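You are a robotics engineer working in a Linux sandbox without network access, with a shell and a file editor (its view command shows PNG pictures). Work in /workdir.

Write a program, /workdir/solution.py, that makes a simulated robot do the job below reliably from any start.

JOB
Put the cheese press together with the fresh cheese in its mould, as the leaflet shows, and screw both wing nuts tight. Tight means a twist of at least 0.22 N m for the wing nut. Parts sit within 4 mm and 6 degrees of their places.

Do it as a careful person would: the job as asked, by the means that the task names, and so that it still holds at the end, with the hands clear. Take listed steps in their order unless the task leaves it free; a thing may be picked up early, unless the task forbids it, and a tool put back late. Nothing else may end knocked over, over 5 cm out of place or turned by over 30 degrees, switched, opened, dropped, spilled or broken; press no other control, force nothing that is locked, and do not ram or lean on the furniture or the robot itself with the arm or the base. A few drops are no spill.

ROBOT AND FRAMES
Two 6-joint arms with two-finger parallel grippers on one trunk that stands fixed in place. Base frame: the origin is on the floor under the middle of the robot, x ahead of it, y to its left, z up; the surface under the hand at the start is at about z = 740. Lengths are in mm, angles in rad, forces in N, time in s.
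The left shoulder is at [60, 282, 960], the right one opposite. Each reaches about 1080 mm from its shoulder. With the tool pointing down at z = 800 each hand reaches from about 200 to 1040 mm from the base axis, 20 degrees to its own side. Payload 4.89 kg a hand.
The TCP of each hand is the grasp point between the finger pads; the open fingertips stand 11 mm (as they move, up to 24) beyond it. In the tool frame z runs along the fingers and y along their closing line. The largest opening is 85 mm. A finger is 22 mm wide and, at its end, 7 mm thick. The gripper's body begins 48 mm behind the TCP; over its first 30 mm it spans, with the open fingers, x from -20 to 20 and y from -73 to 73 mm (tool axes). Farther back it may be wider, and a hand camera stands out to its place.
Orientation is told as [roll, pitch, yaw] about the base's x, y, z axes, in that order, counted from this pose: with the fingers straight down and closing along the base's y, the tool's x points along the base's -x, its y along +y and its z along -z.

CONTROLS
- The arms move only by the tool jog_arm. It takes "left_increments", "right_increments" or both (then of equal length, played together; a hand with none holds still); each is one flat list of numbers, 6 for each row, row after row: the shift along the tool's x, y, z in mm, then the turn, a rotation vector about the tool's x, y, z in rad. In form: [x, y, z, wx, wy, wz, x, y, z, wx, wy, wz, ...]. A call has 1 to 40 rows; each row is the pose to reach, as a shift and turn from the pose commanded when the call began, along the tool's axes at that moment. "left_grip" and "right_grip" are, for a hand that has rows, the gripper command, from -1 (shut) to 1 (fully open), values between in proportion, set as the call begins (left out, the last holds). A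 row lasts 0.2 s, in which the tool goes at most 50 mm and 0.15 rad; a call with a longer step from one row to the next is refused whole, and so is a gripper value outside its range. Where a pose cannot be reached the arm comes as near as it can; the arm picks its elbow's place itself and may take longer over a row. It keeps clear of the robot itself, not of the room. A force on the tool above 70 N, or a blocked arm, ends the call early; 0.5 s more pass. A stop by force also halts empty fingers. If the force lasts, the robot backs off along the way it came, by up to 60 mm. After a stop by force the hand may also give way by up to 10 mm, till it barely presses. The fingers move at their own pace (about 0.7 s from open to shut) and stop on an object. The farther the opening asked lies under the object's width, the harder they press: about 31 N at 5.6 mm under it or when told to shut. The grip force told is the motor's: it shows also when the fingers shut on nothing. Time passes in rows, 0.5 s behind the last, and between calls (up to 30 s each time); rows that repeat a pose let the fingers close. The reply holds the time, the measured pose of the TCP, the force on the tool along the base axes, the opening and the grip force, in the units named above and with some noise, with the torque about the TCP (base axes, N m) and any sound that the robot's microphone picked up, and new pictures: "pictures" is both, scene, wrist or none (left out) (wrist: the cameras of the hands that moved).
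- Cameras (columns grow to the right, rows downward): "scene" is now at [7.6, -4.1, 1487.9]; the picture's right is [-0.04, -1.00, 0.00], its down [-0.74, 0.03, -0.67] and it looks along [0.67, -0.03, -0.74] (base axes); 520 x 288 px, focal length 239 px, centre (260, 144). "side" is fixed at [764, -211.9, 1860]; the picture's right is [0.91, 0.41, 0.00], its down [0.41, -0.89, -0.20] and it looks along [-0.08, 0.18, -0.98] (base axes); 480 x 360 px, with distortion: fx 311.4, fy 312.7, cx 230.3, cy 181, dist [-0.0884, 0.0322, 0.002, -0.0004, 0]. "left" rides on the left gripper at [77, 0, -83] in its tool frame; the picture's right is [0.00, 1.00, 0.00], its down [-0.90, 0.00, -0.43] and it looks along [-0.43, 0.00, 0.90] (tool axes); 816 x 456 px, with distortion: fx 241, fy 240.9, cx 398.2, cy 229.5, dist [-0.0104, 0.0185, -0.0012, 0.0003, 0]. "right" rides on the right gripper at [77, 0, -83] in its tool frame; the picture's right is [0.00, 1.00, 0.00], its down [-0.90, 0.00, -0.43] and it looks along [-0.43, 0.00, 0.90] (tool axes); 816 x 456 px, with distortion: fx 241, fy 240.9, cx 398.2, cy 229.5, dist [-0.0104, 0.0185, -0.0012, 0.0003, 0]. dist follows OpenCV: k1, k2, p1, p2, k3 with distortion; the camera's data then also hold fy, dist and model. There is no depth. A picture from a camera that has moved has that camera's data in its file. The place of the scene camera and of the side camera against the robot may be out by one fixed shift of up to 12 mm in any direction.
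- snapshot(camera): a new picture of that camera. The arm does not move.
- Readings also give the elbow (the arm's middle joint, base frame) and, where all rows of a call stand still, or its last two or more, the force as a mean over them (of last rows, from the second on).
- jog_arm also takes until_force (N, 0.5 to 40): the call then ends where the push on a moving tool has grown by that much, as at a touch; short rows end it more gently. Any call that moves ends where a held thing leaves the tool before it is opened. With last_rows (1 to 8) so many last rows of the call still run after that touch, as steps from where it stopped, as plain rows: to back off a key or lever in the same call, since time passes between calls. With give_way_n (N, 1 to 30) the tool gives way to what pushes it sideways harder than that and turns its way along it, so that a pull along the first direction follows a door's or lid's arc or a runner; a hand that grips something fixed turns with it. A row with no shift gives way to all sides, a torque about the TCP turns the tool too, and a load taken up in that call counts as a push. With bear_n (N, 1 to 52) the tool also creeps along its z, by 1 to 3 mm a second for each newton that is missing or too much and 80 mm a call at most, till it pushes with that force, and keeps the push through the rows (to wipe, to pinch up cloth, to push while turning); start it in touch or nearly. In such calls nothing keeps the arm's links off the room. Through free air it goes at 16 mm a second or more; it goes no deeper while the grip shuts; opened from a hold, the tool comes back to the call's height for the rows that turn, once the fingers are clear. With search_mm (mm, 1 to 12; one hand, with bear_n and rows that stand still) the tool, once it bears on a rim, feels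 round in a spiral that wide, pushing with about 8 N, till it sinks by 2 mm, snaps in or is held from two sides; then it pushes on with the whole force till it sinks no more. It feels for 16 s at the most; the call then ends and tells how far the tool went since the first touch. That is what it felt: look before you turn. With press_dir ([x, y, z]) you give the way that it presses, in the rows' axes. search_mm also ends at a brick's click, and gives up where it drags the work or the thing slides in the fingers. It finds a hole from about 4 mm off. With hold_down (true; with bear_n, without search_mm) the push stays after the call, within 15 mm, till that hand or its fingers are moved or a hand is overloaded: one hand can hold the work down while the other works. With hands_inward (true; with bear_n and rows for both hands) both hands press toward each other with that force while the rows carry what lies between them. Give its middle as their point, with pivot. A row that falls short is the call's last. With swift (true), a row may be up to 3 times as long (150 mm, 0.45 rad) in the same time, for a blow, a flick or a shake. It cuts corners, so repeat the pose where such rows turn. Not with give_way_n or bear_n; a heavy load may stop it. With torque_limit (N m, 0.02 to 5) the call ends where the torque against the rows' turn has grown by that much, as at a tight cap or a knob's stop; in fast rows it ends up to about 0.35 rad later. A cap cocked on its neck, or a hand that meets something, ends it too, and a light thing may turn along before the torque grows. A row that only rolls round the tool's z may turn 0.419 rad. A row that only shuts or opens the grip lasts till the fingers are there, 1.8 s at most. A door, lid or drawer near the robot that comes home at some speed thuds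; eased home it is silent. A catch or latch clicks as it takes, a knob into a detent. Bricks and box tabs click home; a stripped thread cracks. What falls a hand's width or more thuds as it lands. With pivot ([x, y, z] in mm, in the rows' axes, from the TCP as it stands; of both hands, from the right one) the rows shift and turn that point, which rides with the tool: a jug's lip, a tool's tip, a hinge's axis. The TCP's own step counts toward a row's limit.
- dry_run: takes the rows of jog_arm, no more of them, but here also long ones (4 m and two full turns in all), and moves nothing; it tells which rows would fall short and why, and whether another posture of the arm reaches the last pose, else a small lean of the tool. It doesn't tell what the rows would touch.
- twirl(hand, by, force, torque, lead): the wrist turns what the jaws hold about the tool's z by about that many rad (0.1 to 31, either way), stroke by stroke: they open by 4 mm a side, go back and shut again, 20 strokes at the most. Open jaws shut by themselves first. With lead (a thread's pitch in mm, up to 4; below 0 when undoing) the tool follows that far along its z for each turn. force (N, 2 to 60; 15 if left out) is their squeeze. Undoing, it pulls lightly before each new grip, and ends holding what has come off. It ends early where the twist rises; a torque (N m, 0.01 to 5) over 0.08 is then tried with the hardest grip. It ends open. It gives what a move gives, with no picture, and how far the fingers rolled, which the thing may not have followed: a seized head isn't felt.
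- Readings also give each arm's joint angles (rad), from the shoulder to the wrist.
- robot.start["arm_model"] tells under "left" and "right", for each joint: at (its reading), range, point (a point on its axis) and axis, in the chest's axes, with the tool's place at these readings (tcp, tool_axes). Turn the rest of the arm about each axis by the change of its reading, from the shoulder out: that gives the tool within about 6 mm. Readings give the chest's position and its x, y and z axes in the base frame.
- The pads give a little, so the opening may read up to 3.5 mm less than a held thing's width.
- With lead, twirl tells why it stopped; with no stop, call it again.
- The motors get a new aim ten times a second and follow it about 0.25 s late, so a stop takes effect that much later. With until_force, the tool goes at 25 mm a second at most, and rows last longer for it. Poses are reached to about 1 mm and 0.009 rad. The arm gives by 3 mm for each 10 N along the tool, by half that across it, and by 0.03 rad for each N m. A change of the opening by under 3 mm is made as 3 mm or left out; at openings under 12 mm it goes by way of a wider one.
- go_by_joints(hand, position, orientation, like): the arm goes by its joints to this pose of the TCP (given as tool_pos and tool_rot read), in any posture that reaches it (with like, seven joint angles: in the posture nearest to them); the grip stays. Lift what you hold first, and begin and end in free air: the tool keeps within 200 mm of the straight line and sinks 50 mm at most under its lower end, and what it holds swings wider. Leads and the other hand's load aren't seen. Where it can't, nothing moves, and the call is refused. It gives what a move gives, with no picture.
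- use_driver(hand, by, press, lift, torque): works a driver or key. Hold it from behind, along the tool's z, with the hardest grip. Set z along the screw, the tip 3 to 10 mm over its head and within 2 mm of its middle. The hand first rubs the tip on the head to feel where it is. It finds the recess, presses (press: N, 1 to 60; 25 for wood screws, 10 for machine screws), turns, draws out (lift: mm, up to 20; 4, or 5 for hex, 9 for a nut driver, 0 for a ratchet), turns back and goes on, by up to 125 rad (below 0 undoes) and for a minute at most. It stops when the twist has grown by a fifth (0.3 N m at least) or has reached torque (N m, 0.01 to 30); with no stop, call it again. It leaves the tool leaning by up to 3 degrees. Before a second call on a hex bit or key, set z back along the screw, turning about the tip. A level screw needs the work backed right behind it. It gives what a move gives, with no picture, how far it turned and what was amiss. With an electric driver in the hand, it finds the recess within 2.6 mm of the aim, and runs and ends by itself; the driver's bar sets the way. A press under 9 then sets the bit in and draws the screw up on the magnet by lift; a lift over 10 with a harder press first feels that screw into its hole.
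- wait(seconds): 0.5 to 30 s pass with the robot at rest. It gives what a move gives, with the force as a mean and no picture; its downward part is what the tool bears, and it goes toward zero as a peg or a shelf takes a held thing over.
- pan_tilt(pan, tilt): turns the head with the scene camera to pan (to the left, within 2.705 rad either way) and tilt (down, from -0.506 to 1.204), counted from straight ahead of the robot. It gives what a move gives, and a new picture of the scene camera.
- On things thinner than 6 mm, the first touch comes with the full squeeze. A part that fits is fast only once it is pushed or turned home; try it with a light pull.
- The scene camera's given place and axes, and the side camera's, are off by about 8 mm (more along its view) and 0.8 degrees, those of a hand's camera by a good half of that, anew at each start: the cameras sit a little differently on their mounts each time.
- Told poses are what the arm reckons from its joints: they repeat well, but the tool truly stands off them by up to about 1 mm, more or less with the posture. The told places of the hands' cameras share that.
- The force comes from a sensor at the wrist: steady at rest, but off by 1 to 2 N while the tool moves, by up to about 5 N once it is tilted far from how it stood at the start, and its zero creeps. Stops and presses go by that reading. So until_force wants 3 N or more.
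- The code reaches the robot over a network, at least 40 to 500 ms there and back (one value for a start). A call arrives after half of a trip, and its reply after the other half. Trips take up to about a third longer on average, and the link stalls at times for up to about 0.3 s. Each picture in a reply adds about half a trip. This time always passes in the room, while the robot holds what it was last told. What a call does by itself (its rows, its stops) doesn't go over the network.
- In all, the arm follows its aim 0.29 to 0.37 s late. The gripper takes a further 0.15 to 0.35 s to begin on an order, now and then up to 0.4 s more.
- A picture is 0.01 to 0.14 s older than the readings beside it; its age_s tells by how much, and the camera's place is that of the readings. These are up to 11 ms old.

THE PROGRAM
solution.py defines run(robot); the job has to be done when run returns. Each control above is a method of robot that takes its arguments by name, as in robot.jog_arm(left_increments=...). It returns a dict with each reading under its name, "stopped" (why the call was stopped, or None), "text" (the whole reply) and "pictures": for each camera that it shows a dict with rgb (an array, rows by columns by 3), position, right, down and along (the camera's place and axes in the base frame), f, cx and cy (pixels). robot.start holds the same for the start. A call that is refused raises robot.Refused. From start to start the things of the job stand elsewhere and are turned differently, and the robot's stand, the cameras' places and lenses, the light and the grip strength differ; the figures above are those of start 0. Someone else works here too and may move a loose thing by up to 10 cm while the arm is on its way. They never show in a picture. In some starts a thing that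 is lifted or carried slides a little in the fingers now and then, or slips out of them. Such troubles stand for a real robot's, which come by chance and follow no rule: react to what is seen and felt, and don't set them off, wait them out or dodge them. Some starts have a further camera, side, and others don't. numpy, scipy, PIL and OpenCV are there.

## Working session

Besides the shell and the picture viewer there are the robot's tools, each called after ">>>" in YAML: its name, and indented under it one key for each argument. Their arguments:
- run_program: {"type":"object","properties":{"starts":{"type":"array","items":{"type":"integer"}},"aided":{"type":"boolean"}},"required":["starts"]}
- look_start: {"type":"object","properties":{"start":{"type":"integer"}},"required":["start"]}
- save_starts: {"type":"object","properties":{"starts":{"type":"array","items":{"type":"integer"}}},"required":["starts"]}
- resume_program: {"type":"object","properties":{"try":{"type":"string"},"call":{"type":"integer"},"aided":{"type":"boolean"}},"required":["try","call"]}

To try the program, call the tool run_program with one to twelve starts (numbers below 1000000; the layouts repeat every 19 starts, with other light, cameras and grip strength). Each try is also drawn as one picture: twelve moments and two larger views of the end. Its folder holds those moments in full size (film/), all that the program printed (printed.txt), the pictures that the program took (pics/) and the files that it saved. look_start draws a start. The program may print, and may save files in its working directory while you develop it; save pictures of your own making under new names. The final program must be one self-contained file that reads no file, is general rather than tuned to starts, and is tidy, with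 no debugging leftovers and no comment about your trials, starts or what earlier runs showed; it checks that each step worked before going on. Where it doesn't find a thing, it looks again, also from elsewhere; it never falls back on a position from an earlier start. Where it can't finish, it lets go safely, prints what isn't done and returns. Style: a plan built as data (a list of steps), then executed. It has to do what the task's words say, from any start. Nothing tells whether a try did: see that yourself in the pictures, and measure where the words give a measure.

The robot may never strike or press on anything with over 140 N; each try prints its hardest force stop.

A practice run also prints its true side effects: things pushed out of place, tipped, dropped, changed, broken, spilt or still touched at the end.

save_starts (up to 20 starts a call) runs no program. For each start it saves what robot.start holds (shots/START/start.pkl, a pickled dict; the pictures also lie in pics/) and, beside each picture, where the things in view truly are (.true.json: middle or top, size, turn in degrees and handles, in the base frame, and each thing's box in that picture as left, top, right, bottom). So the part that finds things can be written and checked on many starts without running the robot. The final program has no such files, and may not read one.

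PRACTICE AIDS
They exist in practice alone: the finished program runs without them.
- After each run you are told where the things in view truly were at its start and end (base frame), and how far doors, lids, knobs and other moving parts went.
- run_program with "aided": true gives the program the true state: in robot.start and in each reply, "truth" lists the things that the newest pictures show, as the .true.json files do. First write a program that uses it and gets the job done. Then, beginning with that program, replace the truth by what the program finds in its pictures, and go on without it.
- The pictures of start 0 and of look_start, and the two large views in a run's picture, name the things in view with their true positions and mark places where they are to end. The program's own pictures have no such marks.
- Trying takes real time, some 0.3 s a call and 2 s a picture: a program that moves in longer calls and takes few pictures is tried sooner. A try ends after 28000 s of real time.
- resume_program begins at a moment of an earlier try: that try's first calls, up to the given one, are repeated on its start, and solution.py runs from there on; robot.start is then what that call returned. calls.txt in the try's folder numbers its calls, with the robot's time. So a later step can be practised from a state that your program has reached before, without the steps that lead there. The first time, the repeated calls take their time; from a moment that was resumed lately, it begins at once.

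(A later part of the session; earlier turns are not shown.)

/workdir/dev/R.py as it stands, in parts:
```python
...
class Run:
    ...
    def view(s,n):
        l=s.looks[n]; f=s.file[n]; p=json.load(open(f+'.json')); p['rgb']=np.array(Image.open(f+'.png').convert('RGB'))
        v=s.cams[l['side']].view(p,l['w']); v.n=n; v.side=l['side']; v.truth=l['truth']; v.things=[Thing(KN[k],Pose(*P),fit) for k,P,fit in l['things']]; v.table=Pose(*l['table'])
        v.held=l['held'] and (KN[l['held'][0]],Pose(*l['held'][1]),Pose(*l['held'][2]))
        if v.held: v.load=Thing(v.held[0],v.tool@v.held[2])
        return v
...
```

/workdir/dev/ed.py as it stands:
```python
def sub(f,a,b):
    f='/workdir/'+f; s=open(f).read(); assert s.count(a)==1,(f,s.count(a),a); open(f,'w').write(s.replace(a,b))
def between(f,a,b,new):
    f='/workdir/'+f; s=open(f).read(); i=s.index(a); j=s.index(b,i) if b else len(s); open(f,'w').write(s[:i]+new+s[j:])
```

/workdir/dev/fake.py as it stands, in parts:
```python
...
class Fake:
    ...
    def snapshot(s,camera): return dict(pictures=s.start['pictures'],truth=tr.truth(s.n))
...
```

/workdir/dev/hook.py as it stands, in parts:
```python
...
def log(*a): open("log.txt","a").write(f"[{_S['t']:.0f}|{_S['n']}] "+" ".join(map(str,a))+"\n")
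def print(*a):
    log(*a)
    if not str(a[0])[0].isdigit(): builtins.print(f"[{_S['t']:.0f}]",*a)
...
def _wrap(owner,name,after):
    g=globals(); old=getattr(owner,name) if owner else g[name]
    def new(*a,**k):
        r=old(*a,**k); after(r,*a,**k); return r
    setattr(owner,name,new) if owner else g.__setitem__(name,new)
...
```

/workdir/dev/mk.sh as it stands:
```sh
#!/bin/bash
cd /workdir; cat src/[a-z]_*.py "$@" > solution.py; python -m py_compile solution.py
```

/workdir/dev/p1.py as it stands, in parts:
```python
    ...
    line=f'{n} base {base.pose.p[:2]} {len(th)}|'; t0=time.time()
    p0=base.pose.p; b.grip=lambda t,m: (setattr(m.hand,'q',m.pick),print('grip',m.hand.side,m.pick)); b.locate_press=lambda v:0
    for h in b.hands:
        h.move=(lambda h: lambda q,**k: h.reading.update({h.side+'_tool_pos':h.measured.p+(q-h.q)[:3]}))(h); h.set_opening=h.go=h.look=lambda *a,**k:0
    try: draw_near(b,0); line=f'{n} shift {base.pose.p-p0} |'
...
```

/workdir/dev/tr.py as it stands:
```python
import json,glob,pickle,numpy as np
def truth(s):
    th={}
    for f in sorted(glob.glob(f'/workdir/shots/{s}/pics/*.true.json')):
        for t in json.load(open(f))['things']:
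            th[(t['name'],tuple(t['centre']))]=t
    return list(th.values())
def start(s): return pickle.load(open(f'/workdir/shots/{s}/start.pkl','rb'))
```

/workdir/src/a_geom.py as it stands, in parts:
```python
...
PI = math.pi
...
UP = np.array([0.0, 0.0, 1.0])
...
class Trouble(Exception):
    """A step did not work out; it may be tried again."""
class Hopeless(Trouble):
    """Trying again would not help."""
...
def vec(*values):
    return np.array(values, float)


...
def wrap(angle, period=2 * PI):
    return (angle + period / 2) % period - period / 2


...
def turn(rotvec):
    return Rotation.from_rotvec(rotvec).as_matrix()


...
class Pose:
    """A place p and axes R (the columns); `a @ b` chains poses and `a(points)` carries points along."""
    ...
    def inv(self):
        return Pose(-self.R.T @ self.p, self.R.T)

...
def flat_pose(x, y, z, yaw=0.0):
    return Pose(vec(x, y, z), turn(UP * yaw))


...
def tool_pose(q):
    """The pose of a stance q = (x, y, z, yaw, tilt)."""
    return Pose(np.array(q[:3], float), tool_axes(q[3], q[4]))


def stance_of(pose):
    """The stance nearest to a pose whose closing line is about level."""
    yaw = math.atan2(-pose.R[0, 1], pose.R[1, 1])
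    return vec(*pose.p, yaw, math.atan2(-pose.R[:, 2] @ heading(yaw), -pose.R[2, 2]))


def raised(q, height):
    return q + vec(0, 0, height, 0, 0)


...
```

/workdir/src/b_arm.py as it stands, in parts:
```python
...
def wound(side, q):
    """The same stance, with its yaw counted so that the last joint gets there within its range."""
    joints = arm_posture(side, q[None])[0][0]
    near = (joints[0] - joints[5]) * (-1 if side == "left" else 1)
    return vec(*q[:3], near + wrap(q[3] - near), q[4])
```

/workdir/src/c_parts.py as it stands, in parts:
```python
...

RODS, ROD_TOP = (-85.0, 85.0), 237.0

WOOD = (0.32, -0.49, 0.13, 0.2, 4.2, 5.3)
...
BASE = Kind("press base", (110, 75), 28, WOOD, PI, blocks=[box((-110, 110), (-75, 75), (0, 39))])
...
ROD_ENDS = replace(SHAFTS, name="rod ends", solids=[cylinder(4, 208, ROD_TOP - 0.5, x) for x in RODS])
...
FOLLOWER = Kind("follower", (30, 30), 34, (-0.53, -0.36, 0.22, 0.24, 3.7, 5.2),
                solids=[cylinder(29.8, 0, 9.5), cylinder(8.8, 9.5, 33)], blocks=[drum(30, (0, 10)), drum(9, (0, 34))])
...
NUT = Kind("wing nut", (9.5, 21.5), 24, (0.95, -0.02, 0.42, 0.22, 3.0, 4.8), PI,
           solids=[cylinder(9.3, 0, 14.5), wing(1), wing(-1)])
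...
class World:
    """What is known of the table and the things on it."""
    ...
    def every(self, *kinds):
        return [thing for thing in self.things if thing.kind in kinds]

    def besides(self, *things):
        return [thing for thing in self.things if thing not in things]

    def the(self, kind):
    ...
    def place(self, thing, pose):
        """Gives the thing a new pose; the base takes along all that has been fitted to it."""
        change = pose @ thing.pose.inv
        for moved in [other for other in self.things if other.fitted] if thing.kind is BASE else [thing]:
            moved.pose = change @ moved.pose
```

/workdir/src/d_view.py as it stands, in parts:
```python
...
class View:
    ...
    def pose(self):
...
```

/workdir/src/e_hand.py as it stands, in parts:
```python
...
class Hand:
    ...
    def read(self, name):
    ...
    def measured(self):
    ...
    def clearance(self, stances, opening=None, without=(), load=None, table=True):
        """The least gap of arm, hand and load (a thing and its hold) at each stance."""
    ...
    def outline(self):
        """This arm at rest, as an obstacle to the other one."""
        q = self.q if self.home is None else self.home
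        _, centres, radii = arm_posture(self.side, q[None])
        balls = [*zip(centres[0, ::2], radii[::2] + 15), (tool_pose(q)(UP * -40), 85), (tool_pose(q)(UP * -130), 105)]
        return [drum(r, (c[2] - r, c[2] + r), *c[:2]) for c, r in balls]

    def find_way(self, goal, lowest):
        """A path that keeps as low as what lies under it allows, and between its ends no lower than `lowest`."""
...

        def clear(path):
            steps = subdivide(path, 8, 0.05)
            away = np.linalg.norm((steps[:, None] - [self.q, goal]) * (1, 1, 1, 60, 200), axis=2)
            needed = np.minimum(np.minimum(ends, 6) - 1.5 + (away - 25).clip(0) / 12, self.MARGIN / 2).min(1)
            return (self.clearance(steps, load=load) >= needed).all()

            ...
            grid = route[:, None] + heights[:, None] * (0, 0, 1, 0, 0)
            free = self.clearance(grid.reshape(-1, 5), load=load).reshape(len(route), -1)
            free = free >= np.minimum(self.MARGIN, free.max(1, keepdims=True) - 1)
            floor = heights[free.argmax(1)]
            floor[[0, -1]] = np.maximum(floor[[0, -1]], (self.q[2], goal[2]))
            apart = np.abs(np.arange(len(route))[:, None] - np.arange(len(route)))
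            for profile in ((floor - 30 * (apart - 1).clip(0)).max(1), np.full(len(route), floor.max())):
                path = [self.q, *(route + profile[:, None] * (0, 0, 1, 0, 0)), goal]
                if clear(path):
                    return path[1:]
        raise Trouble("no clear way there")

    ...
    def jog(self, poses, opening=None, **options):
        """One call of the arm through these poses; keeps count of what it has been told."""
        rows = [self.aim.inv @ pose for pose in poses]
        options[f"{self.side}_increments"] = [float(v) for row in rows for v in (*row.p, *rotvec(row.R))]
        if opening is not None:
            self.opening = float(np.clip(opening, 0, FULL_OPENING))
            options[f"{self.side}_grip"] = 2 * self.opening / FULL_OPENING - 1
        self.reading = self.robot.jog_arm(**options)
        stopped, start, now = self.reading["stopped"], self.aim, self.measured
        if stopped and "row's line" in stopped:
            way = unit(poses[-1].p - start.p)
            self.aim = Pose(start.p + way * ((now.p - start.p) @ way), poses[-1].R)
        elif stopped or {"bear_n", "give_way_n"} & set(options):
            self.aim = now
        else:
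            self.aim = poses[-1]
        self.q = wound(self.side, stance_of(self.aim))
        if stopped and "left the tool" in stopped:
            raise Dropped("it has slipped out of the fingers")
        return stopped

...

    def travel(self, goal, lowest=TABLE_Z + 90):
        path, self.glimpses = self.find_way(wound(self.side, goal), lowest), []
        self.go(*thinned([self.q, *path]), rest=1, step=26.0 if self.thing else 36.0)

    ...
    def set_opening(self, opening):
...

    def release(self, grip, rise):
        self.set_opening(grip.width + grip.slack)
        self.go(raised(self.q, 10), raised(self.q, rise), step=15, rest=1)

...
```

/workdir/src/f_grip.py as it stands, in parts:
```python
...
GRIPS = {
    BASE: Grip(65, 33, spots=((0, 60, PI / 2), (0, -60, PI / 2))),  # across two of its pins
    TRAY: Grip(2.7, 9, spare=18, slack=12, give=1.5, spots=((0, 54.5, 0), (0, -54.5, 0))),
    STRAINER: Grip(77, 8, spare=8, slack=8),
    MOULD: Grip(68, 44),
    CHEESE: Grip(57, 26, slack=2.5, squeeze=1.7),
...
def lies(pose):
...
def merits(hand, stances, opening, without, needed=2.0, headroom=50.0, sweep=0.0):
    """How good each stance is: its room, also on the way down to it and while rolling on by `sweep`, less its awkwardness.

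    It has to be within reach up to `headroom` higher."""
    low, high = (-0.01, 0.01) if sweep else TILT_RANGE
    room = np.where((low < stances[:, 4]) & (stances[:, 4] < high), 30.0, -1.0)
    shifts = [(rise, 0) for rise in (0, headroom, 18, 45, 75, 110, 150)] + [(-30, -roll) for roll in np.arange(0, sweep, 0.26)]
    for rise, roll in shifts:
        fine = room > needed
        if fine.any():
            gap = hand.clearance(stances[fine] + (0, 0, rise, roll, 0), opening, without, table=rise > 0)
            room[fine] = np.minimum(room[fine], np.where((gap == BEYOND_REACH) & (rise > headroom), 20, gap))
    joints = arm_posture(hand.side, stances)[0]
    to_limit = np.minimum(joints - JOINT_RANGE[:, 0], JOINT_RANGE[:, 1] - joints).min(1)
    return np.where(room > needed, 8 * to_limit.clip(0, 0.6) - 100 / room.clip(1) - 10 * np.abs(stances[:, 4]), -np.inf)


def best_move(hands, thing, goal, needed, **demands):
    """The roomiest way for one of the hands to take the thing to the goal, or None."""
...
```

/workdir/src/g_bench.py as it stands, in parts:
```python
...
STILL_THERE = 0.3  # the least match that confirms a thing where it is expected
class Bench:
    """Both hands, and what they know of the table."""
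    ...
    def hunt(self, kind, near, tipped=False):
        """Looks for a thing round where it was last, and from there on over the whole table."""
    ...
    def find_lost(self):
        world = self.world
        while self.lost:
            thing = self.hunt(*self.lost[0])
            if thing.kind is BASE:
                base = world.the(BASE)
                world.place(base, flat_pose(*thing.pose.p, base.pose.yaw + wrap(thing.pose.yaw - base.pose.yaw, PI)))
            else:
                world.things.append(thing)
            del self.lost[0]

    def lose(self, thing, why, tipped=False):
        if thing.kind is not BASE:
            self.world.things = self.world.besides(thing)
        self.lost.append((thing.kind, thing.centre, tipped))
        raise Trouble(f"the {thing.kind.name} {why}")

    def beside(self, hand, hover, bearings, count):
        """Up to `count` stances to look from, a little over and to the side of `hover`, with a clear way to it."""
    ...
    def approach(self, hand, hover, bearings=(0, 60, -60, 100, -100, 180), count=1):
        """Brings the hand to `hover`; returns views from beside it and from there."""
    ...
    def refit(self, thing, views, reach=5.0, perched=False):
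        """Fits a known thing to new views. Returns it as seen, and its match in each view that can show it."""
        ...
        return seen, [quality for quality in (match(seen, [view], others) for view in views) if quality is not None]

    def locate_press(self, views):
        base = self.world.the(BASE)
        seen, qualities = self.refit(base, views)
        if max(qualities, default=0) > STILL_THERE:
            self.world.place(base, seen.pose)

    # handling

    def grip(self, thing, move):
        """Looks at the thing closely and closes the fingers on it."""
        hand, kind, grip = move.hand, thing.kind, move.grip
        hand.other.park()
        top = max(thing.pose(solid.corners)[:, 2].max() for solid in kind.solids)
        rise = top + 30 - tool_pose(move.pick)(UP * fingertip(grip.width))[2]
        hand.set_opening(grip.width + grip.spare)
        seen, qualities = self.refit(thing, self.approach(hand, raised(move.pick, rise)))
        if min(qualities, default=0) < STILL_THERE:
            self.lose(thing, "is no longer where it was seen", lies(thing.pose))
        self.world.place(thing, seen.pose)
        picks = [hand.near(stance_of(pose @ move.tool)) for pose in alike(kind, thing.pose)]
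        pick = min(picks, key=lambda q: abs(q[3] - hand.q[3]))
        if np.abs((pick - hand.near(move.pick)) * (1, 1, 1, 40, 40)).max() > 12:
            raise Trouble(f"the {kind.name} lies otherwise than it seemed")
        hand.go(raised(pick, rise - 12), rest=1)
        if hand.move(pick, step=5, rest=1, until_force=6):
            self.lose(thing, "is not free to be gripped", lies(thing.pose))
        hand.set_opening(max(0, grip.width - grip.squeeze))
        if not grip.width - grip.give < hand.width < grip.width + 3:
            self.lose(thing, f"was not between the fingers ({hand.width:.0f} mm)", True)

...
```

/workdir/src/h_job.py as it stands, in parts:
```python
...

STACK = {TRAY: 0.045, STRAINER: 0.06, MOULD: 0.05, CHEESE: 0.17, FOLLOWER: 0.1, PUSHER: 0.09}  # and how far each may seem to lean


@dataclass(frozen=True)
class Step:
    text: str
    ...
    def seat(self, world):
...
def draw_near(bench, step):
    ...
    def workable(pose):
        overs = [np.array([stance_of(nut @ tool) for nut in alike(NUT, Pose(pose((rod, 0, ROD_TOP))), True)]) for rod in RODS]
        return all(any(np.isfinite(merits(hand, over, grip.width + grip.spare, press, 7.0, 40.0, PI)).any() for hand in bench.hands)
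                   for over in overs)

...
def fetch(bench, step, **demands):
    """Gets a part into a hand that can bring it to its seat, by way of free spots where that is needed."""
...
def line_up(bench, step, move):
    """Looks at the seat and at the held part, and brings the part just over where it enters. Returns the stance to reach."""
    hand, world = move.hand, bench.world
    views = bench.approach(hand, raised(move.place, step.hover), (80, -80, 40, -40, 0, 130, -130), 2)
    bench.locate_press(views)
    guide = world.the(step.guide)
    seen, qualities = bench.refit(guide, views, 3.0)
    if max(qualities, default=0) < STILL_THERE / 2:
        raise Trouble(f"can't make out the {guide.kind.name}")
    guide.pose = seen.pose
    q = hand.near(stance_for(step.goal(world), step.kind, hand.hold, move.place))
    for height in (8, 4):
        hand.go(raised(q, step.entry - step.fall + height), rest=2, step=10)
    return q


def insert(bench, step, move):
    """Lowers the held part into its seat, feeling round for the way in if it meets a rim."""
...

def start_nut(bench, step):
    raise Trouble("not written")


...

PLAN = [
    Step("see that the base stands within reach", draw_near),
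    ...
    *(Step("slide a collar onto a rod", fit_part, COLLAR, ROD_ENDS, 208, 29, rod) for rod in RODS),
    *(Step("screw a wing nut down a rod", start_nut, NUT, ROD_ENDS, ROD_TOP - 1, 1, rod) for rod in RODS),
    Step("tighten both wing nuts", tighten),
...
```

```bash
cd /workdir
cd dev; python - <<'E'
from ed import *
sub('src/c_parts.py','''        change = pose @ thing.pose.inv
        for moved in [other for other in self.things if other.fitted] if thing.kind is BASE else [thing]:
            moved.pose = change @ moved.pose
''','''        if thing.kind is BASE:
            change = flat_pose(*pose.p, pose.yaw) @ flat_pose(*thing.pose.p, thing.pose.yaw).inv
            for part in self.things:
                part.pose = change @ part.pose if part.fitted else part.pose
        else:
            thing.pose = pose
''')
sub('src/c_parts.py','RODS, ROD_TOP = (-85.0, 85.0), 237.0','RODS, ROD_TOP = (-85.0, 85.0), 237.0\nTHREAD_TOP, PITCH = 222.0, 1.25  # over the thread the rods end in a plain tip')
sub('src/e_hand.py','''    def travel(self, goal''','''    def roll(self, by, pace=0.39, sink=0.0, **options):
        """Turns the tool about its own axis, clockwise from above, by so much a row. Returns why it stopped short."""
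        shares = np.linspace(0, 1, math.ceil(abs(by) / pace) + 1)[1:]
        return self.jog([self.aim @ Pose(UP * sink * s, turn(UP * by * s)) for s in (*shares, 1, 1)], **options)

    def travel(self, goal''')
sub('src/e_hand.py','''        if stopped and "row's line" in stopped:''','''        if stopped and "row's line" in stopped and "torque_limit" not in options:''')
sub('src/e_hand.py','radii[::2] + 15','radii[::2] + 25')
sub('src/f_grip.py','[(-30, -roll)','[(-8, -roll)')
sub('src/g_bench.py','''    def lose(self, thing, why, tipped=False):
        if thing.kind is not BASE:
            self.world.things = self.world.besides(thing)
        self.lost.append((thing.kind, thing.centre, tipped))
''','''    def lose(self, thing, why, tipped=False):
        """Gives up on the present try; a loose thing then has to be found anew."""
        if not thing.fitted:
            self.world.things = self.world.besides(thing)
        if not thing.fitted or thing.kind is BASE:
            self.lost.append((thing.kind, thing.centre, tipped))
''')
between('src/g_bench.py','''            thing = self.hunt(*self.lost[0])''','''            if thing.kind is BASE:''','''            world.surveyed = self.lost[0][0] is not BASE
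            thing = self.hunt(*self.lost[0])
            world.surveyed = True
''')
between('src/g_bench.py','    def locate_press','    # handling','''    def locate_press(self, views):
        """Brings the place of the base up to date. Returns whether it was seen."""
        base = self.world.the(BASE)
        for reach in (4.0, 14.0):
            seen, qualities = self.refit(base, views, reach)
            if max(qualities, default=0) > 0.55:
                break
        if max(qualities, default=0) > STILL_THERE:
            self.world.place(base, seen.pose)
        return max(qualities, default=0) > STILL_THERE

''')
sub('src/g_bench.py','''        seen, qualities = self.refit(thing, self.approach(hand, raised(move.pick, rise)))
''','''        views = self.approach(hand, raised(move.pick, rise))
        if thing.fitted:
            self.locate_press(views)
        seen, qualities = self.refit(thing, views, 9.0 if lies(thing.pose) else 5.0)
''')
sub('src/g_bench.py','''        hand.set_opening(max(0, grip.width - grip.squeeze))
        if not grip.width - grip.give < hand.width < grip.width + 3:
''','''        if not hand.close(grip):
''')
sub('src/e_hand.py','''    def release(self, grip, rise):''','''    def close(self, grip):
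        """Returns whether the fingers have met what they should."""
        self.set_opening(max(0, grip.width - grip.squeeze))
        return grip.width - grip.give < self.width < grip.width + 3

    def release(self, grip, rise):''')
sub('src/h_job.py','Pose(pose((rod, 0, ROD_TOP)))','Pose(pose((rod, 0, THREAD_TOP)))')
sub('src/h_job.py','press, 7.0, 40.0, PI)','press, 7.0, sweep=PI)')
sub('src/h_job.py','''    bench.locate_press(views)
    guide = world.the(step.guide)
    seen, qualities = bench.refit(guide, views, 3.0)
    if max(qualities, default=0) < STILL_THERE / 2:
        raise Trouble(f"can't make out the {guide.kind.name}")
    guide.pose = seen.pose
''','''    base_seen, guide = bench.locate_press(views), world.the(step.guide)
    seen, qualities = bench.refit(guide, views, 3.0)
    if max(qualities, default=0) < STILL_THERE / 2:
        bench.lose(guide if base_seen else world.the(BASE), "can't be made out")
    world.place(guide, seen.pose)
''')
sub('src/h_job.py','''    if max(qualities, default=0) < STILL_THERE / 2:
        bench.lose(thing, "is not to be seen in its seat", True)''','''    if max(qualities, default=0) < STILL_THERE / 2:
        thing.fitted = False
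        bench.lose(thing, "is not to be seen in its seat", True)''')
between('src/h_job.py','def start_nut','PLAN = [','''def take_new_grip(hand):
    """Lets go of a nut on its rod, turns back by half a turn and grips it again."""
    grip = GRIPS[NUT]
    hand.set_opening(grip.width + grip.spare)
    hand.roll(-HALF_TURN)
    if not hand.close(grip):
        raise Trouble(f"the wing nut was not between the fingers ({hand.width:.0f} mm)")


def turn_nut(hand, nut, by, pace, limit):
    """Turns the gripped nut on, down its thread. Returns whether the twist stopped it."""
    before = hand.measured
    stopped = hand.roll(by, pace, PITCH * by / (2 * PI), torque_limit=limit)
    turned = by + wrap(stance_of(before)[3] - stance_of(hand.measured)[3] - by)
    nut.pose = flat_pose(*nut.pose.p - UP * PITCH * turned / (2 * PI), nut.pose.yaw - turned)
    return bool(stopped)


def start_nut(bench, step):
    """Sets a nut on a rod, turns it till the thread holds it, and runs it down to just over the collar."""
    world = bench.world
    if any(nut.fitted and np.linalg.norm(nut.pose.p - step.seat(world).p) < 40 for nut in world.every(NUT)):
        return
    move = fetch(bench, step, sweep=PI)
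    hand, nut = move.hand, move.hand.thing
    insert(bench, step, move)
    for _ in range(5):
        hand.roll(HALF_TURN, 0.2, bear_n=4)
        low = hand.measured.p[2]
        if hand.move(raised(hand.q, 6), step=0.8, until_force=3.5) and hand.measured.p[2] < low + 2.5:
            break
        hand.move(vec(*hand.q[:2], low, *hand.q[3:]), step=1.5, until_force=4)
        hand.thing = None
        take_new_grip(hand)
        hand.thing = nut
    else:
        raise Trouble("the thread does not take the wing nut")
    nut.pose, nut.fitted, hand.thing = flat_pose(*step.seat(world).p, (hand.measured @ hand.hold).yaw), True, None
    world.things.append(nut)
    for _ in range(RUN_DOWN):
        take_new_grip(hand)
        if turn_nut(hand, nut, HALF_TURN, 0.25, 0.12):
            break
    hand.release(move.grip, 45)


def twist_home(bench, nut, strokes):
    """Turns a nut on slowly, by so many half turns at most. Returns the twist that it then takes."""
    move = best_move(bench.hands, nut, nut.pose, 2.0, sweep=PI)
    if not move:
        raise Trouble("neither hand can turn the wing nut")
    hand, last = move.hand, wound(move.hand.side, move.place)[3] - HALF_TURN
    bench.grip(nut, replace(move, pick=vec(*move.pick[:3], last + (move.pick[3] - last) % PI, 0)))
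    twist, to_go = 0.0, strokes * HALF_TURN
    zero = bench.robot.wait(seconds=0.5)[f"{hand.side}_torque"][2]
    while twist < TIGHT and to_go > 0:
        if hand.q[3] < last + 0.03:
            take_new_grip(hand)
        by = min(0.6 if twist < 0.1 else 0.1, hand.q[3] - last)
        turn_nut(hand, nut, by, 0.04 if twist < 0.1 else 0.01, max(TIGHT - twist, 0.05) + 0.02)
        twist, to_go = hand.read("torque")[2] - zero, to_go - by
    hand.release(move.grip, 45)
    return twist


def tighten(bench, step):
    """Turns the nuts by turns, so that the bar stays level, till each in a row has taken the full twist."""
    nuts, tight = bench.world.every(NUT), 0
    for nut in (nuts[::-1] * 6):
        twist = twist_home(bench, nut, 3)
        print(f"  a wing nut takes {twist:.2f} N m")
        tight = (tight + 1) * (twist >= TIGHT)
        if tight == 3:
            return
    raise Hopeless("the wing nuts do not come tight")


''')
sub('src/h_job.py','NUT, ROD_ENDS, ROD_TOP - 1, 1, rod)','NUT, ROD_ENDS, THREAD_TOP, ROD_TOP - THREAD_TOP, rod)')
sub('src/h_job.py','''@dataclass(frozen=True)
class Step:''','''@dataclass(frozen=True)
class Step:''')
sub('src/h_job.py','''# and how far each may seem to lean
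''','''# and how far each may seem to lean
HALF_TURN = 3.14
RUN_DOWN = 7  # half turns from where the thread takes a nut to just over the collar
TIGHT = 0.3   # N m, with a margin over the 0.22 that are asked for
''')
E
cat > x2.py <<'E'

def _nutstate(r,hand,nut,by,*a):
    tr=hand.robot.snapshot(camera=hand.side).get('truth',[]) if by>3 or r or hand.read('torque')[2]>.08 else []
    log(f'  turned {by:.2f} z {nut.pose.p[2]:.1f} T',hand.read('torque')[2],'F',vec(*hand.read('force')),'w',hand.width,'stop' if r else '',[(t['name'][-4:],t['centre'],t['yaw'],t['tilt']) for t in tr if t['name'] in('wing nut','cheese press base','press bar') and t['centre'][2]>800])
_wrap(None,'turn_nut',_nutstate)
E
cat > s6.py <<'E'
from R import *
class Rb: pass
import tr
def rebuild(name,n):
    r=Run(name); v=r.view(n); rb=Rb(); rb.start=tr.start(int(name.split('start')[1])%19); b=Bench(rb); W=b.world; W.table=v.table; W.surveyed=True; W.things=v.things
    for h in b.hands:
        places = np.array([(x, y * h.outward, 1130, 0, 0) for x in (360, 420) for y in range(430, 229, -50)], float); h.home=places[h.clearance(places).clip(max=30).argmax()]; h.q=h.home
    return r,v,b
if __name__=='__main__':
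    r,v,b=rebuild('022_start39',148); W=b.world; h=b.hands[0]; t=W.the(FOLLOWER); h.q=vec(811.9,224.1,785.2,.785,0); h.opening=8
    h.hold=tool_pose(h.q).inv@t.pose; h.thing=t; W.things=W.besides(t); h.q=raised(h.q,30)
    hover=raised(vec(565.6,-24,864.9,.785,0),46); first=b.beside(h,hover,(80,-80,40,-40,0,130,-130),2); print(first,h.clearance([h.q,first[0],hover],load=(t,h.hold)))
    for z in range(0,300,25): print(z,h.clearance([raised(h.q,z),raised(first[0],z)],load=(t,h.hold)))
    print(len(h.find_way(first[0],830)))
E
python s6.py 2>&1 | tail -20
```

```text
[array([528.34,  29.26, 932.9 ,   0.79,   0.  ]), array([618.83, -61.3 , 932.9 ,   0.79,   0.  ])] [27.39  9.43 21.66]
0 [27.39  9.43]
25 [28.17  9.43]
50 [28.17  9.43]
75 [28.17  9.43]
100 [28.17 18.61]
125 [28.17 36.  ]
150 [28.17 36.  ]
175 [28.17 36.  ]
200 [28.17 36.  ]
225 [28.17 36.  ]
250 [28.17 36.  ]
275 [28.17 36.  ]
22
```

```bash
cd /workdir/dev; python - <<'E'
from ed import *
sub('src/e_hand.py','        def clear(path):\n','        def clear(path, wanted=self.MARGIN / 2):\n')
sub('src/e_hand.py','(away - 25).clip(0) / 12, self.MARGIN / 2).min(1)','(away - 25).clip(0) / 12, wanted).min(1)')
sub('src/e_hand.py','                if clear(path):\n','                if clear(path, self.MARGIN / (2 if attempt < 8 else 4)):\n')
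s=open('p1.py').read()
s=s.replace("b.grip=lambda t,m:","b.base_stood=base.pose; b.grip=lambda t,m:").replace("h.set_opening=h.go=h.look","h.release=h.set_opening=h.go=h.look")
open('p1.py','w').write(s)
E
tail -8 p1.py; (OMP_NUM_THREADS=1 python p1.py 0 1 2 3 4 5 6 7 8 > /tmp/p1a 2>&1 &  OMP_NUM_THREADS=1 python p1.py 9 10 11 12 13 14 15 16 17 18 > /tmp/p1b 2>&1; wait); cat /tmp/p1a /tmp/p1b | cut -c1-220
```

```text
            sw=PI if s.kind is NUT else 0; m=plan_move(b.hands,t,goal,7,sweep=sw,headroom=s.hover+6)
            if not m: line+='!'; m=plan_move(b.hands,t,goal,2,sweep=sw,headroom=s.hover+6)
            if not m: line+=' NONE'; t.pose=s.seat(W); t.fitted=True; break
            line+=f':{m.hand.side[0].upper()}{m.merit+50:.0f}'+'e'*(m.grip is NUT_END_ON)+(f'/{m.pick[4]:.1f}' if abs(m.pick[4])>.05 else '')
            if m.goal is goal: t.pose=s.seat(W); t.fitted=True; break
            t.pose=tool_pose(m.place)@m.tool.inv
    line=line.split('|')[0]+line[line.index(' bar'):]
    print(line,f'{time.time()-t0:.0f}s',flush=True)
0 shift [0. 0. 0.]  bar:L44 spa:R47 spa:R39/0.4 spr:L46 spr:L45 col:R43/0.2 col:R35/0.6 win:L47:R32/-0.7:R51 win:R49:R32/-0.7:R51 11s
1 shift [0. 0. 0.]  bar:R44 spa:R47 spa:R47 spr:R40/0.2 spr:R33/0.6 col:R48 col:R48 win:R43/0.3:R31/-0.7:R51 win:R32/0.9:R50 7s
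grip left [737.95  50.99 790.58   1.59   0.  ]
2 shift [-19.05 -11.     0.  ]  bar:L44 spa:L47 spa:R44 spr:L46 spr:R40/0.2 col:R44 col:R43/-0.2 win:R28/-0.7:R48 win:R27/0.7:R32/-0.7:R46 9s
3 shift [0. 0. 0.]  bar:R44 spa:R46 spa:R38/0.4 spr:R38/-0.3 spr:R34/0.6 col:L48 col:R44/0.2 win!:R11e/-0.3:L49:R31/-0.7:L51 win:R32/-0.7:R51 14s
4 shift [0. 0. 0.]  bar:L42 spa:R47 spa:R46 spr:L46 spr:R44 col:L48 col:R46 win:R49:R33/-0.7:R51 win:R34/0.7:R32/-0.7:R49 14s
5 shift [0. 0. 0.]  bar:L44 spa:R47 spa:R42/-0.2 spr:R45 spr:R33/0.6 col:R47 col:R45 win:R34/-0.7:R51 win:R44:R31/-0.7:R49 8s
6 shift [0. 0. 0.]  bar:R44/0.2:L44 spa:L47 spa:R47 spr:L46 spr:R46 col:L47 col:R48 win:R49:L33/0.9:R50 win:R22e/-0.7:R31/-0.7:R49 10s
7 shift [0. 0. 0.]  bar:R42 spa:R47 spa:R41/0.2 spr:R46 spr:R35/-0.3 col:R48 col:R46 win:L49:L33/0.9:R51 win:R28e/0.7:R31/-0.7:R49 10s
8 shift [0. 0. 0.]  bar:R43 spa:R47 spa:R41 spr:R46 spr:R46 col:R48 col:R40/-0.3 win:R34/-0.7:R51 win:R34/0.4:R30/-0.7:R49 7s
9 shift [0. 0. 0.]  bar:R44 spa:R45 spa:R47 spr:R42/-0.2 spr:R46 col:R45 col:R41/0.2 win:R47:R32/-0.7:R47 win:R33/0.9:R50 8s
10 shift [0. 0. 0.]  bar:R43 spa:R47 spa:R47 spr:R46 spr:R46 col:R46 col:R48 win:R42/0.3:R31/-0.7:R50 win:R26e/-0.7:R31/-0.7:R49 10s
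11 shift [0. 0. 0.]  bar:R34 spa:L47 spa:R46 spr:L46 spr:R45 col:L48 col:R46 win:R48:R33/-0.7:L50 win:R28/0.7:R26/-0.7:R49 13s
grip left [761.    10.   790.58   1.57   0.  ]
12 shift [-40.57  10.87   0.  ]  bar:R43 spa:R46 spa:R47 spr:R41 spr:L46 col:R46 col:R35/0.6 win:R25/-0.7:R49 win:R38/-0.3:R33/-0.7:R51 11s
13 shift [0. 0. 0.]  bar:R44 spa:R47 spa:R40/-0.3 spr:R46 spr:R39/-0.2 col:R48 col:L48 win:R48:R32/-0.7:R51 win:R19e/-0.7:R33/-0.7:R51 10s
14 shift [0. 0. 0.]  bar:L44 spa:L35/0.2 spa:R47 spr:R37/-0.3 spr:R37/0.4 col:R46 col:R48 win:R36e/0.3:R32/-0.7:R51 win:R23e/-0.7:L33/0.9:R51 10s
15 shift [0. 0. 0.]  bar:R43 spa:L47 spa:R44 spr:L46 spr:R46 col:R42 col:R44/0.2 win:R46:R33/-0.7:R49 win:R40/0.3:R27/-0.7:R51 13s
16 shift [0. 0. 0.]  bar:L44 spa:L47 spa:R47 spr:L43 spr:R37/0.4 col:R43/-0.2 col:R43/0.2 win:L49:L33/0.9:L51 win:R33/-0.7:R50 9s
17 shift [0. 0. 0.]  bar:R44 spa:L41/-0.2 spa:L47 spr:L46 spr:L46 col:R48 col:R39/0.4 win:R33e/-0.3:R28/-0.7:R49 win:R32/-0.7:R49 7s
18 shift [0. 0. 0.]  bar:R44 spa:L39/-0.3 spa:L35/0.6 spr:R46 spr:L46 col:R48 col:R44 win:R42/0.3:R24/-0.7:R51 win:R34/0.7:R24/-0.7:R51 11s
```

```bash
cd /workdir; dev/mk.sh dev/hook.py dev/x2.py && echo ok
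```

```text
ok
```

>>> run_program:
  starts: [42,44,46,50]
  aided: true

```text
start 42: the program ran to its end; ended at 663 s after 276 calls; force stops 0; side effects: none; picture: runs/023_start42/film.png
truly, at the start (base frame, mm): cheese press base middle [732.0, 44.0, 858.0], turned -44.0 degrees; whey tray middle [542.0, 277.0, 750.0], turned -90.0 degrees; mould strainer middle [637.0, 418.0, 749.0], turned 175.0 degrees; cheese mould middle [824.0, 244.0, 772.0], turned 39.0 degrees; fresh cheese middle [513.0, 141.0, 761.0], turned 9.0 degrees; press follower middle [824.0, 386.0, 757.0], turned -7.0 degrees; pusher block middle [525.0, 31.0, 763.0], turned 51.0 degrees; press bar middle [523.0, -230.0, 749.0], turned -82.0 degrees; spring spacer middle [636.0, -167.0, 747.0], turned 166.0 degrees; press spring middle [461.0, -227.0, 759.0], turned -120.0 degrees; brass collar middle [462.0, 60.0, 744.0], turned -173.0 degrees; spring spacer middle [616.0, -118.0, 747.0], turned -1.0 degrees; press spring middle [530.0, -79.0, 759.0], turned -31.0 degrees; brass collar middle [621.0, -323.0, 744.0], turned -85.0 degrees; wing nut middle [562.0, -492.0, 749.0], turned -6.0 degrees; wing nut middle [625.0, -269.0, 749.0], turned -14.0 degrees
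truly, at the end (base frame, mm): cheese press base middle [731.0, 43.0, 858.0], turned -44.0 degrees; whey tray middle [731.0, 44.0, 781.0], turned -44.0 degrees; mould strainer middle [732.0, 43.0, 784.0], turned 169.0 degrees; cheese mould middle [732.0, 42.0, 812.0], turned -7.0 degrees; fresh cheese middle [732.0, 45.0, 801.0], turned 10.0 degrees; press follower middle [824.0, 386.0, 757.0], turned -7.0 degrees; pusher block middle [525.0, 31.0, 763.0], turned 51.0 degrees; press bar middle [523.0, -230.0, 749.0], turned -82.0 degrees; spring spacer middle [636.0, -167.0, 747.0], turned 166.0 degrees; press spring middle [461.0, -227.0, 759.0], turned -120.0 degrees; brass collar middle [462.0, 60.0, 744.0], turned -173.0 degrees; spring spacer middle [616.0, -118.0, 747.0], turned -1.0 degrees; press spring middle [530.0, -79.0, 759.0], turned -31.0 degrees; brass collar middle [621.0, -323.0, 744.0], turned -85.0 degrees; wing nut middle [562.0, -492.0, 749.0], turned -6.0 degrees; wing nut middle [625.0, -269.0, 749.0], turned -14.0 degrees
[108]   trouble: it has slipped out of the fingers
[164]   trouble: it has slipped out of the fingers
[470]   trouble: the cheese has not gone home
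[479]   trouble: the cheese is no longer where it was seen
[655]   trouble: the cheese is nowhere to be seen
[659] Not done: put the cheese into the mould; lay the follower on the cheese; set the pusher block over the follower's knob; slide the bar down both rods; slide a spacer onto a rod; slide a spacer onto a rod; slide a spring onto a rod; slide a spring onto a rod; slide a collar onto a rod; slide a collar onto a rod; screw a wing nut down a rod; screw a wing nut down a rod; tighten both wing nuts.

start 44: the program ran to its end; ended at 427 s after 225 calls; force stops 0; side effects: none; picture: runs/023_start44/film.png
truly, at the start (base frame, mm): cheese press base middle [700.0, -15.0, 858.0], turned -90.0 degrees; whey tray middle [589.0, 231.0, 750.0], turned -105.0 degrees; mould strainer middle [658.0, 384.0, 749.0], turned 166.0 degrees; cheese mould middle [892.0, 383.0, 772.0], turned 148.0 degrees; fresh cheese middle [778.0, 337.0, 761.0], turned 136.0 degrees; press follower middle [864.0, 154.0, 757.0], turned -45.0 degrees; pusher block middle [844.0, -9.0, 763.0], turned -175.0 degrees; press bar middle [514.0, -421.0, 749.0], turned 90.0 degrees; spring spacer middle [584.0, 37.0, 747.0], turned -129.0 degrees; press spring middle [503.0, -180.0, 759.0], turned 151.0 degrees; brass collar middle [636.0, -167.0, 744.0], turned -87.0 degrees; spring spacer middle [536.0, -266.0, 747.0], turned -13.0 degrees; press spring middle [578.0, -333.0, 759.0], turned -146.0 degrees; brass collar middle [587.0, -147.0, 744.0], turned -170.0 degrees; wing nut middle [652.0, -489.0, 749.0], turned 85.0 degrees; wing nut middle [591.0, -265.0, 749.0], turned 10.0 degrees
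truly, at the end (base frame, mm): cheese press base middle [700.0, -15.0, 858.0], turned -90.0 degrees; whey tray middle [700.0, -14.0, 781.0], turned -90.0 degrees; mould strainer middle [700.0, -16.0, 784.0], turned 166.0 degrees; cheese mould middle [700.0, -16.0, 812.0], turned -167.0 degrees; fresh cheese middle [698.0, -15.0, 801.0], turned 137.0 degrees; press follower middle [699.0, -15.0, 839.0], turned -45.0 degrees; pusher block middle [699.0, -14.0, 855.0], turned -177.0 degrees; press bar middle [514.0, -421.0, 749.0], turned 90.0 degrees; spring spacer middle [584.0, 37.0, 747.0], turned -129.0 degrees; press spring middle [503.0, -180.0, 759.0], turned 151.0 degrees; brass collar middle [636.0, -167.0, 744.0], turned -87.0 degrees; spring spacer middle [536.0, -266.0, 747.0], turned -13.0 degrees; press spring middle [578.0, -333.0, 759.0], turned -146.0 degrees; brass collar middle [587.0, -147.0, 744.0], turned -170.0 degrees; wing nut middle [652.0, -489.0, 749.0], turned 85.0 degrees; wing nut middle [591.0, -265.0, 749.0], turned 10.0 degrees
[413]   trouble: neither hand can bring the bar to its place
[415]   trouble: neither hand can bring the bar to its place
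[417]   trouble: neither hand can bring the bar to its place
[418]   trouble: neither hand can bring the bar to its place
[420]   trouble: neither hand can bring the bar to its place
[420]   trouble: neither hand can bring the bar to its place
[420] Not done: slide the bar down both rods; slide a spacer onto a rod; slide a spacer onto a rod; slide a spring onto a rod; slide a spring onto a rod; slide a collar onto a rod; slide a collar onto a rod; screw a wing nut down a rod; screw a wing nut down a rod; tighten both wing nuts.

start 46: the program ran to its end; ended at 757 s after 365 calls; force stops 0; side effects: none; picture: runs/023_start46/film.png
truly, at the start (base frame, mm): cheese press base middle [738.0, -36.0, 858.0], turned 94.0 degrees; whey tray middle [530.0, -38.0, 750.0], turned -77.0 degrees; mould strainer middle [586.0, 315.0, 749.0], turned -76.0 degrees; cheese mould middle [737.0, 350.0, 772.0], turned -170.0 degrees; fresh cheese middle [589.0, 82.0, 761.0], turned 158.0 degrees; press follower middle [524.0, 195.0, 757.0], turned -26.0 degrees; pusher block middle [553.0, -513.0, 763.0], turned -141.0 degrees; press bar middle [490.0, -330.0, 749.0], turned 95.0 degrees; spring spacer middle [655.0, -317.0, 747.0], turned -59.0 degrees; press spring middle [567.0, -153.0, 759.0], turned -74.0 degrees; brass collar middle [486.0, -523.0, 744.0], turned -46.0 degrees; spring spacer middle [598.0, -263.0, 747.0], turned -174.0 degrees; press spring middle [645.0, -369.0, 759.0], turned -86.0 degrees; brass collar middle [590.0, -321.0, 744.0], turned -69.0 degrees; wing nut middle [627.0, -571.0, 749.0], turned -2.0 degrees; wing nut middle [570.0, -207.0, 749.0], turned -108.0 degrees
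truly, at the end (base frame, mm): cheese press base middle [738.0, -38.0, 858.0], turned 94.0 degrees; whey tray middle [739.0, -38.0, 781.0], turned -86.0 degrees; mould strainer middle [739.0, -39.0, 784.0], turned -77.0 degrees; cheese mould middle [740.0, -38.0, 812.0], turned -171.0 degrees; fresh cheese middle [739.0, -38.0, 801.0], turned 160.0 degrees; press follower middle [739.0, -38.0, 839.0], turned -26.0 degrees; pusher block middle [738.0, -38.0, 855.0], turned -82.0 degrees; press bar middle [739.0, -38.0, 887.0], turned 94.0 degrees; spring spacer middle [732.0, 47.0, 903.0], turned -106.0 degrees; press spring middle [743.0, -121.0, 929.0], turned -14.0 degrees; brass collar middle [486.0, -523.0, 744.0], turned -46.0 degrees; spring spacer middle [744.0, -123.0, 903.0], turned -178.0 degrees; press spring middle [624.0, -295.0, 750.0], turned -84.0 degrees; brass collar middle [590.0, -321.0, 744.0], turned -69.0 degrees; wing nut middle [627.0, -571.0, 749.0], turned -2.0 degrees; wing nut middle [570.0, -207.0, 749.0], turned -108.0 degrees
[584]   trouble: it has slipped out of the fingers
[750]   trouble: the spring is nowhere to be seen
[752] Not done: slide a spring onto a rod; slide a collar onto a rod; slide a collar onto a rod; screw a wing nut down a rod; screw a wing nut down a rod; tighten both wing nuts.

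start 50: the program ran to its end; ended at 1611 s after 734 calls; force stops 0; side effects: none; picture: runs/023_start50/film.png
truly, at the start (base frame, mm): cheese press base middle [761.0, -50.0, 858.0], turned 180.0 degrees; whey tray middle [550.0, 198.0, 750.0], turned 2.0 degrees; mould strainer middle [480.0, 383.0, 749.0], turned -115.0 degrees; cheese mould middle [601.0, 378.0, 772.0], turned -64.0 degrees; fresh cheese middle [807.0, 129.0, 761.0], turned 103.0 degrees; press follower middle [822.0, 376.0, 757.0], turned -49.0 degrees; pusher block middle [644.0, -426.0, 763.0], turned 127.0 degrees; press bar middle [496.0, -295.0, 749.0], turned -91.0 degrees; spring spacer middle [620.0, -253.0, 747.0], turned 106.0 degrees; press spring middle [579.0, -114.0, 759.0], turned -19.0 degrees; brass collar middle [511.0, -95.0, 744.0], turned 126.0 degrees; spring spacer middle [601.0, -184.0, 747.0], turned -29.0 degrees; press spring middle [464.0, -89.0, 759.0], turned 153.0 degrees; brass collar middle [517.0, -502.0, 744.0], turned 76.0 degrees; wing nut middle [434.0, -409.0, 749.0], turned -120.0 degrees; wing nut middle [583.0, -53.0, 749.0], turned -65.0 degrees
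truly, at the end (base frame, mm): cheese press base middle [725.0, -45.0, 858.0], turned -175.0 degrees; whey tray middle [726.0, -44.0, 781.0], turned 5.0 degrees; mould strainer middle [725.0, -43.0, 783.0], turned -111.0 degrees; cheese mould middle [725.0, -43.0, 811.0], turned -59.0 degrees; fresh cheese middle [724.0, -43.0, 800.0], turned 106.0 degrees; press follower middle [725.0, -43.0, 838.0], turned -46.0 degrees; pusher block middle [725.0, -43.0, 854.0], turned 129.0 degrees; press bar middle [725.0, -45.0, 886.0], turned -176.0 degrees; spring spacer middle [809.0, -38.0, 901.0], turned 107.0 degrees; press spring middle [639.0, -52.0, 928.0], turned -27.0 degrees; brass collar middle [640.0, -52.0, 951.0], turned 112.0 degrees; spring spacer middle [640.0, -52.0, 902.0], turned -34.0 degrees; press spring middle [808.0, -39.0, 927.0], turned -157.0 degrees; brass collar middle [809.0, -37.0, 950.0], turned 145.0 degrees; wing nut middle [810.0, -37.0, 966.0], turned -77.0 degrees; wing nut middle [640.0, -52.0, 967.0], turned -179.0 degrees
[556]   trouble: the spring is no longer where it was seen
[1006]   trouble: the wing nut is no longer where it was seen
[1307]   a wing nut takes 0.10 N m
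[1428]   a wing nut takes 0.06 N m
[1511]   trouble: it has slipped out of the fingers
[1520]   trouble: the wing nut lies otherwise than it seemed
[1553]   trouble: it has slipped out of the fingers
[1562]   trouble: the wing nut lies otherwise than it seemed
[1594]   trouble: it has slipped out of the fingers
[1602]   trouble: the wing nut lies otherwise than it seemed
[1605] Not done: tighten both wing nuts.
```

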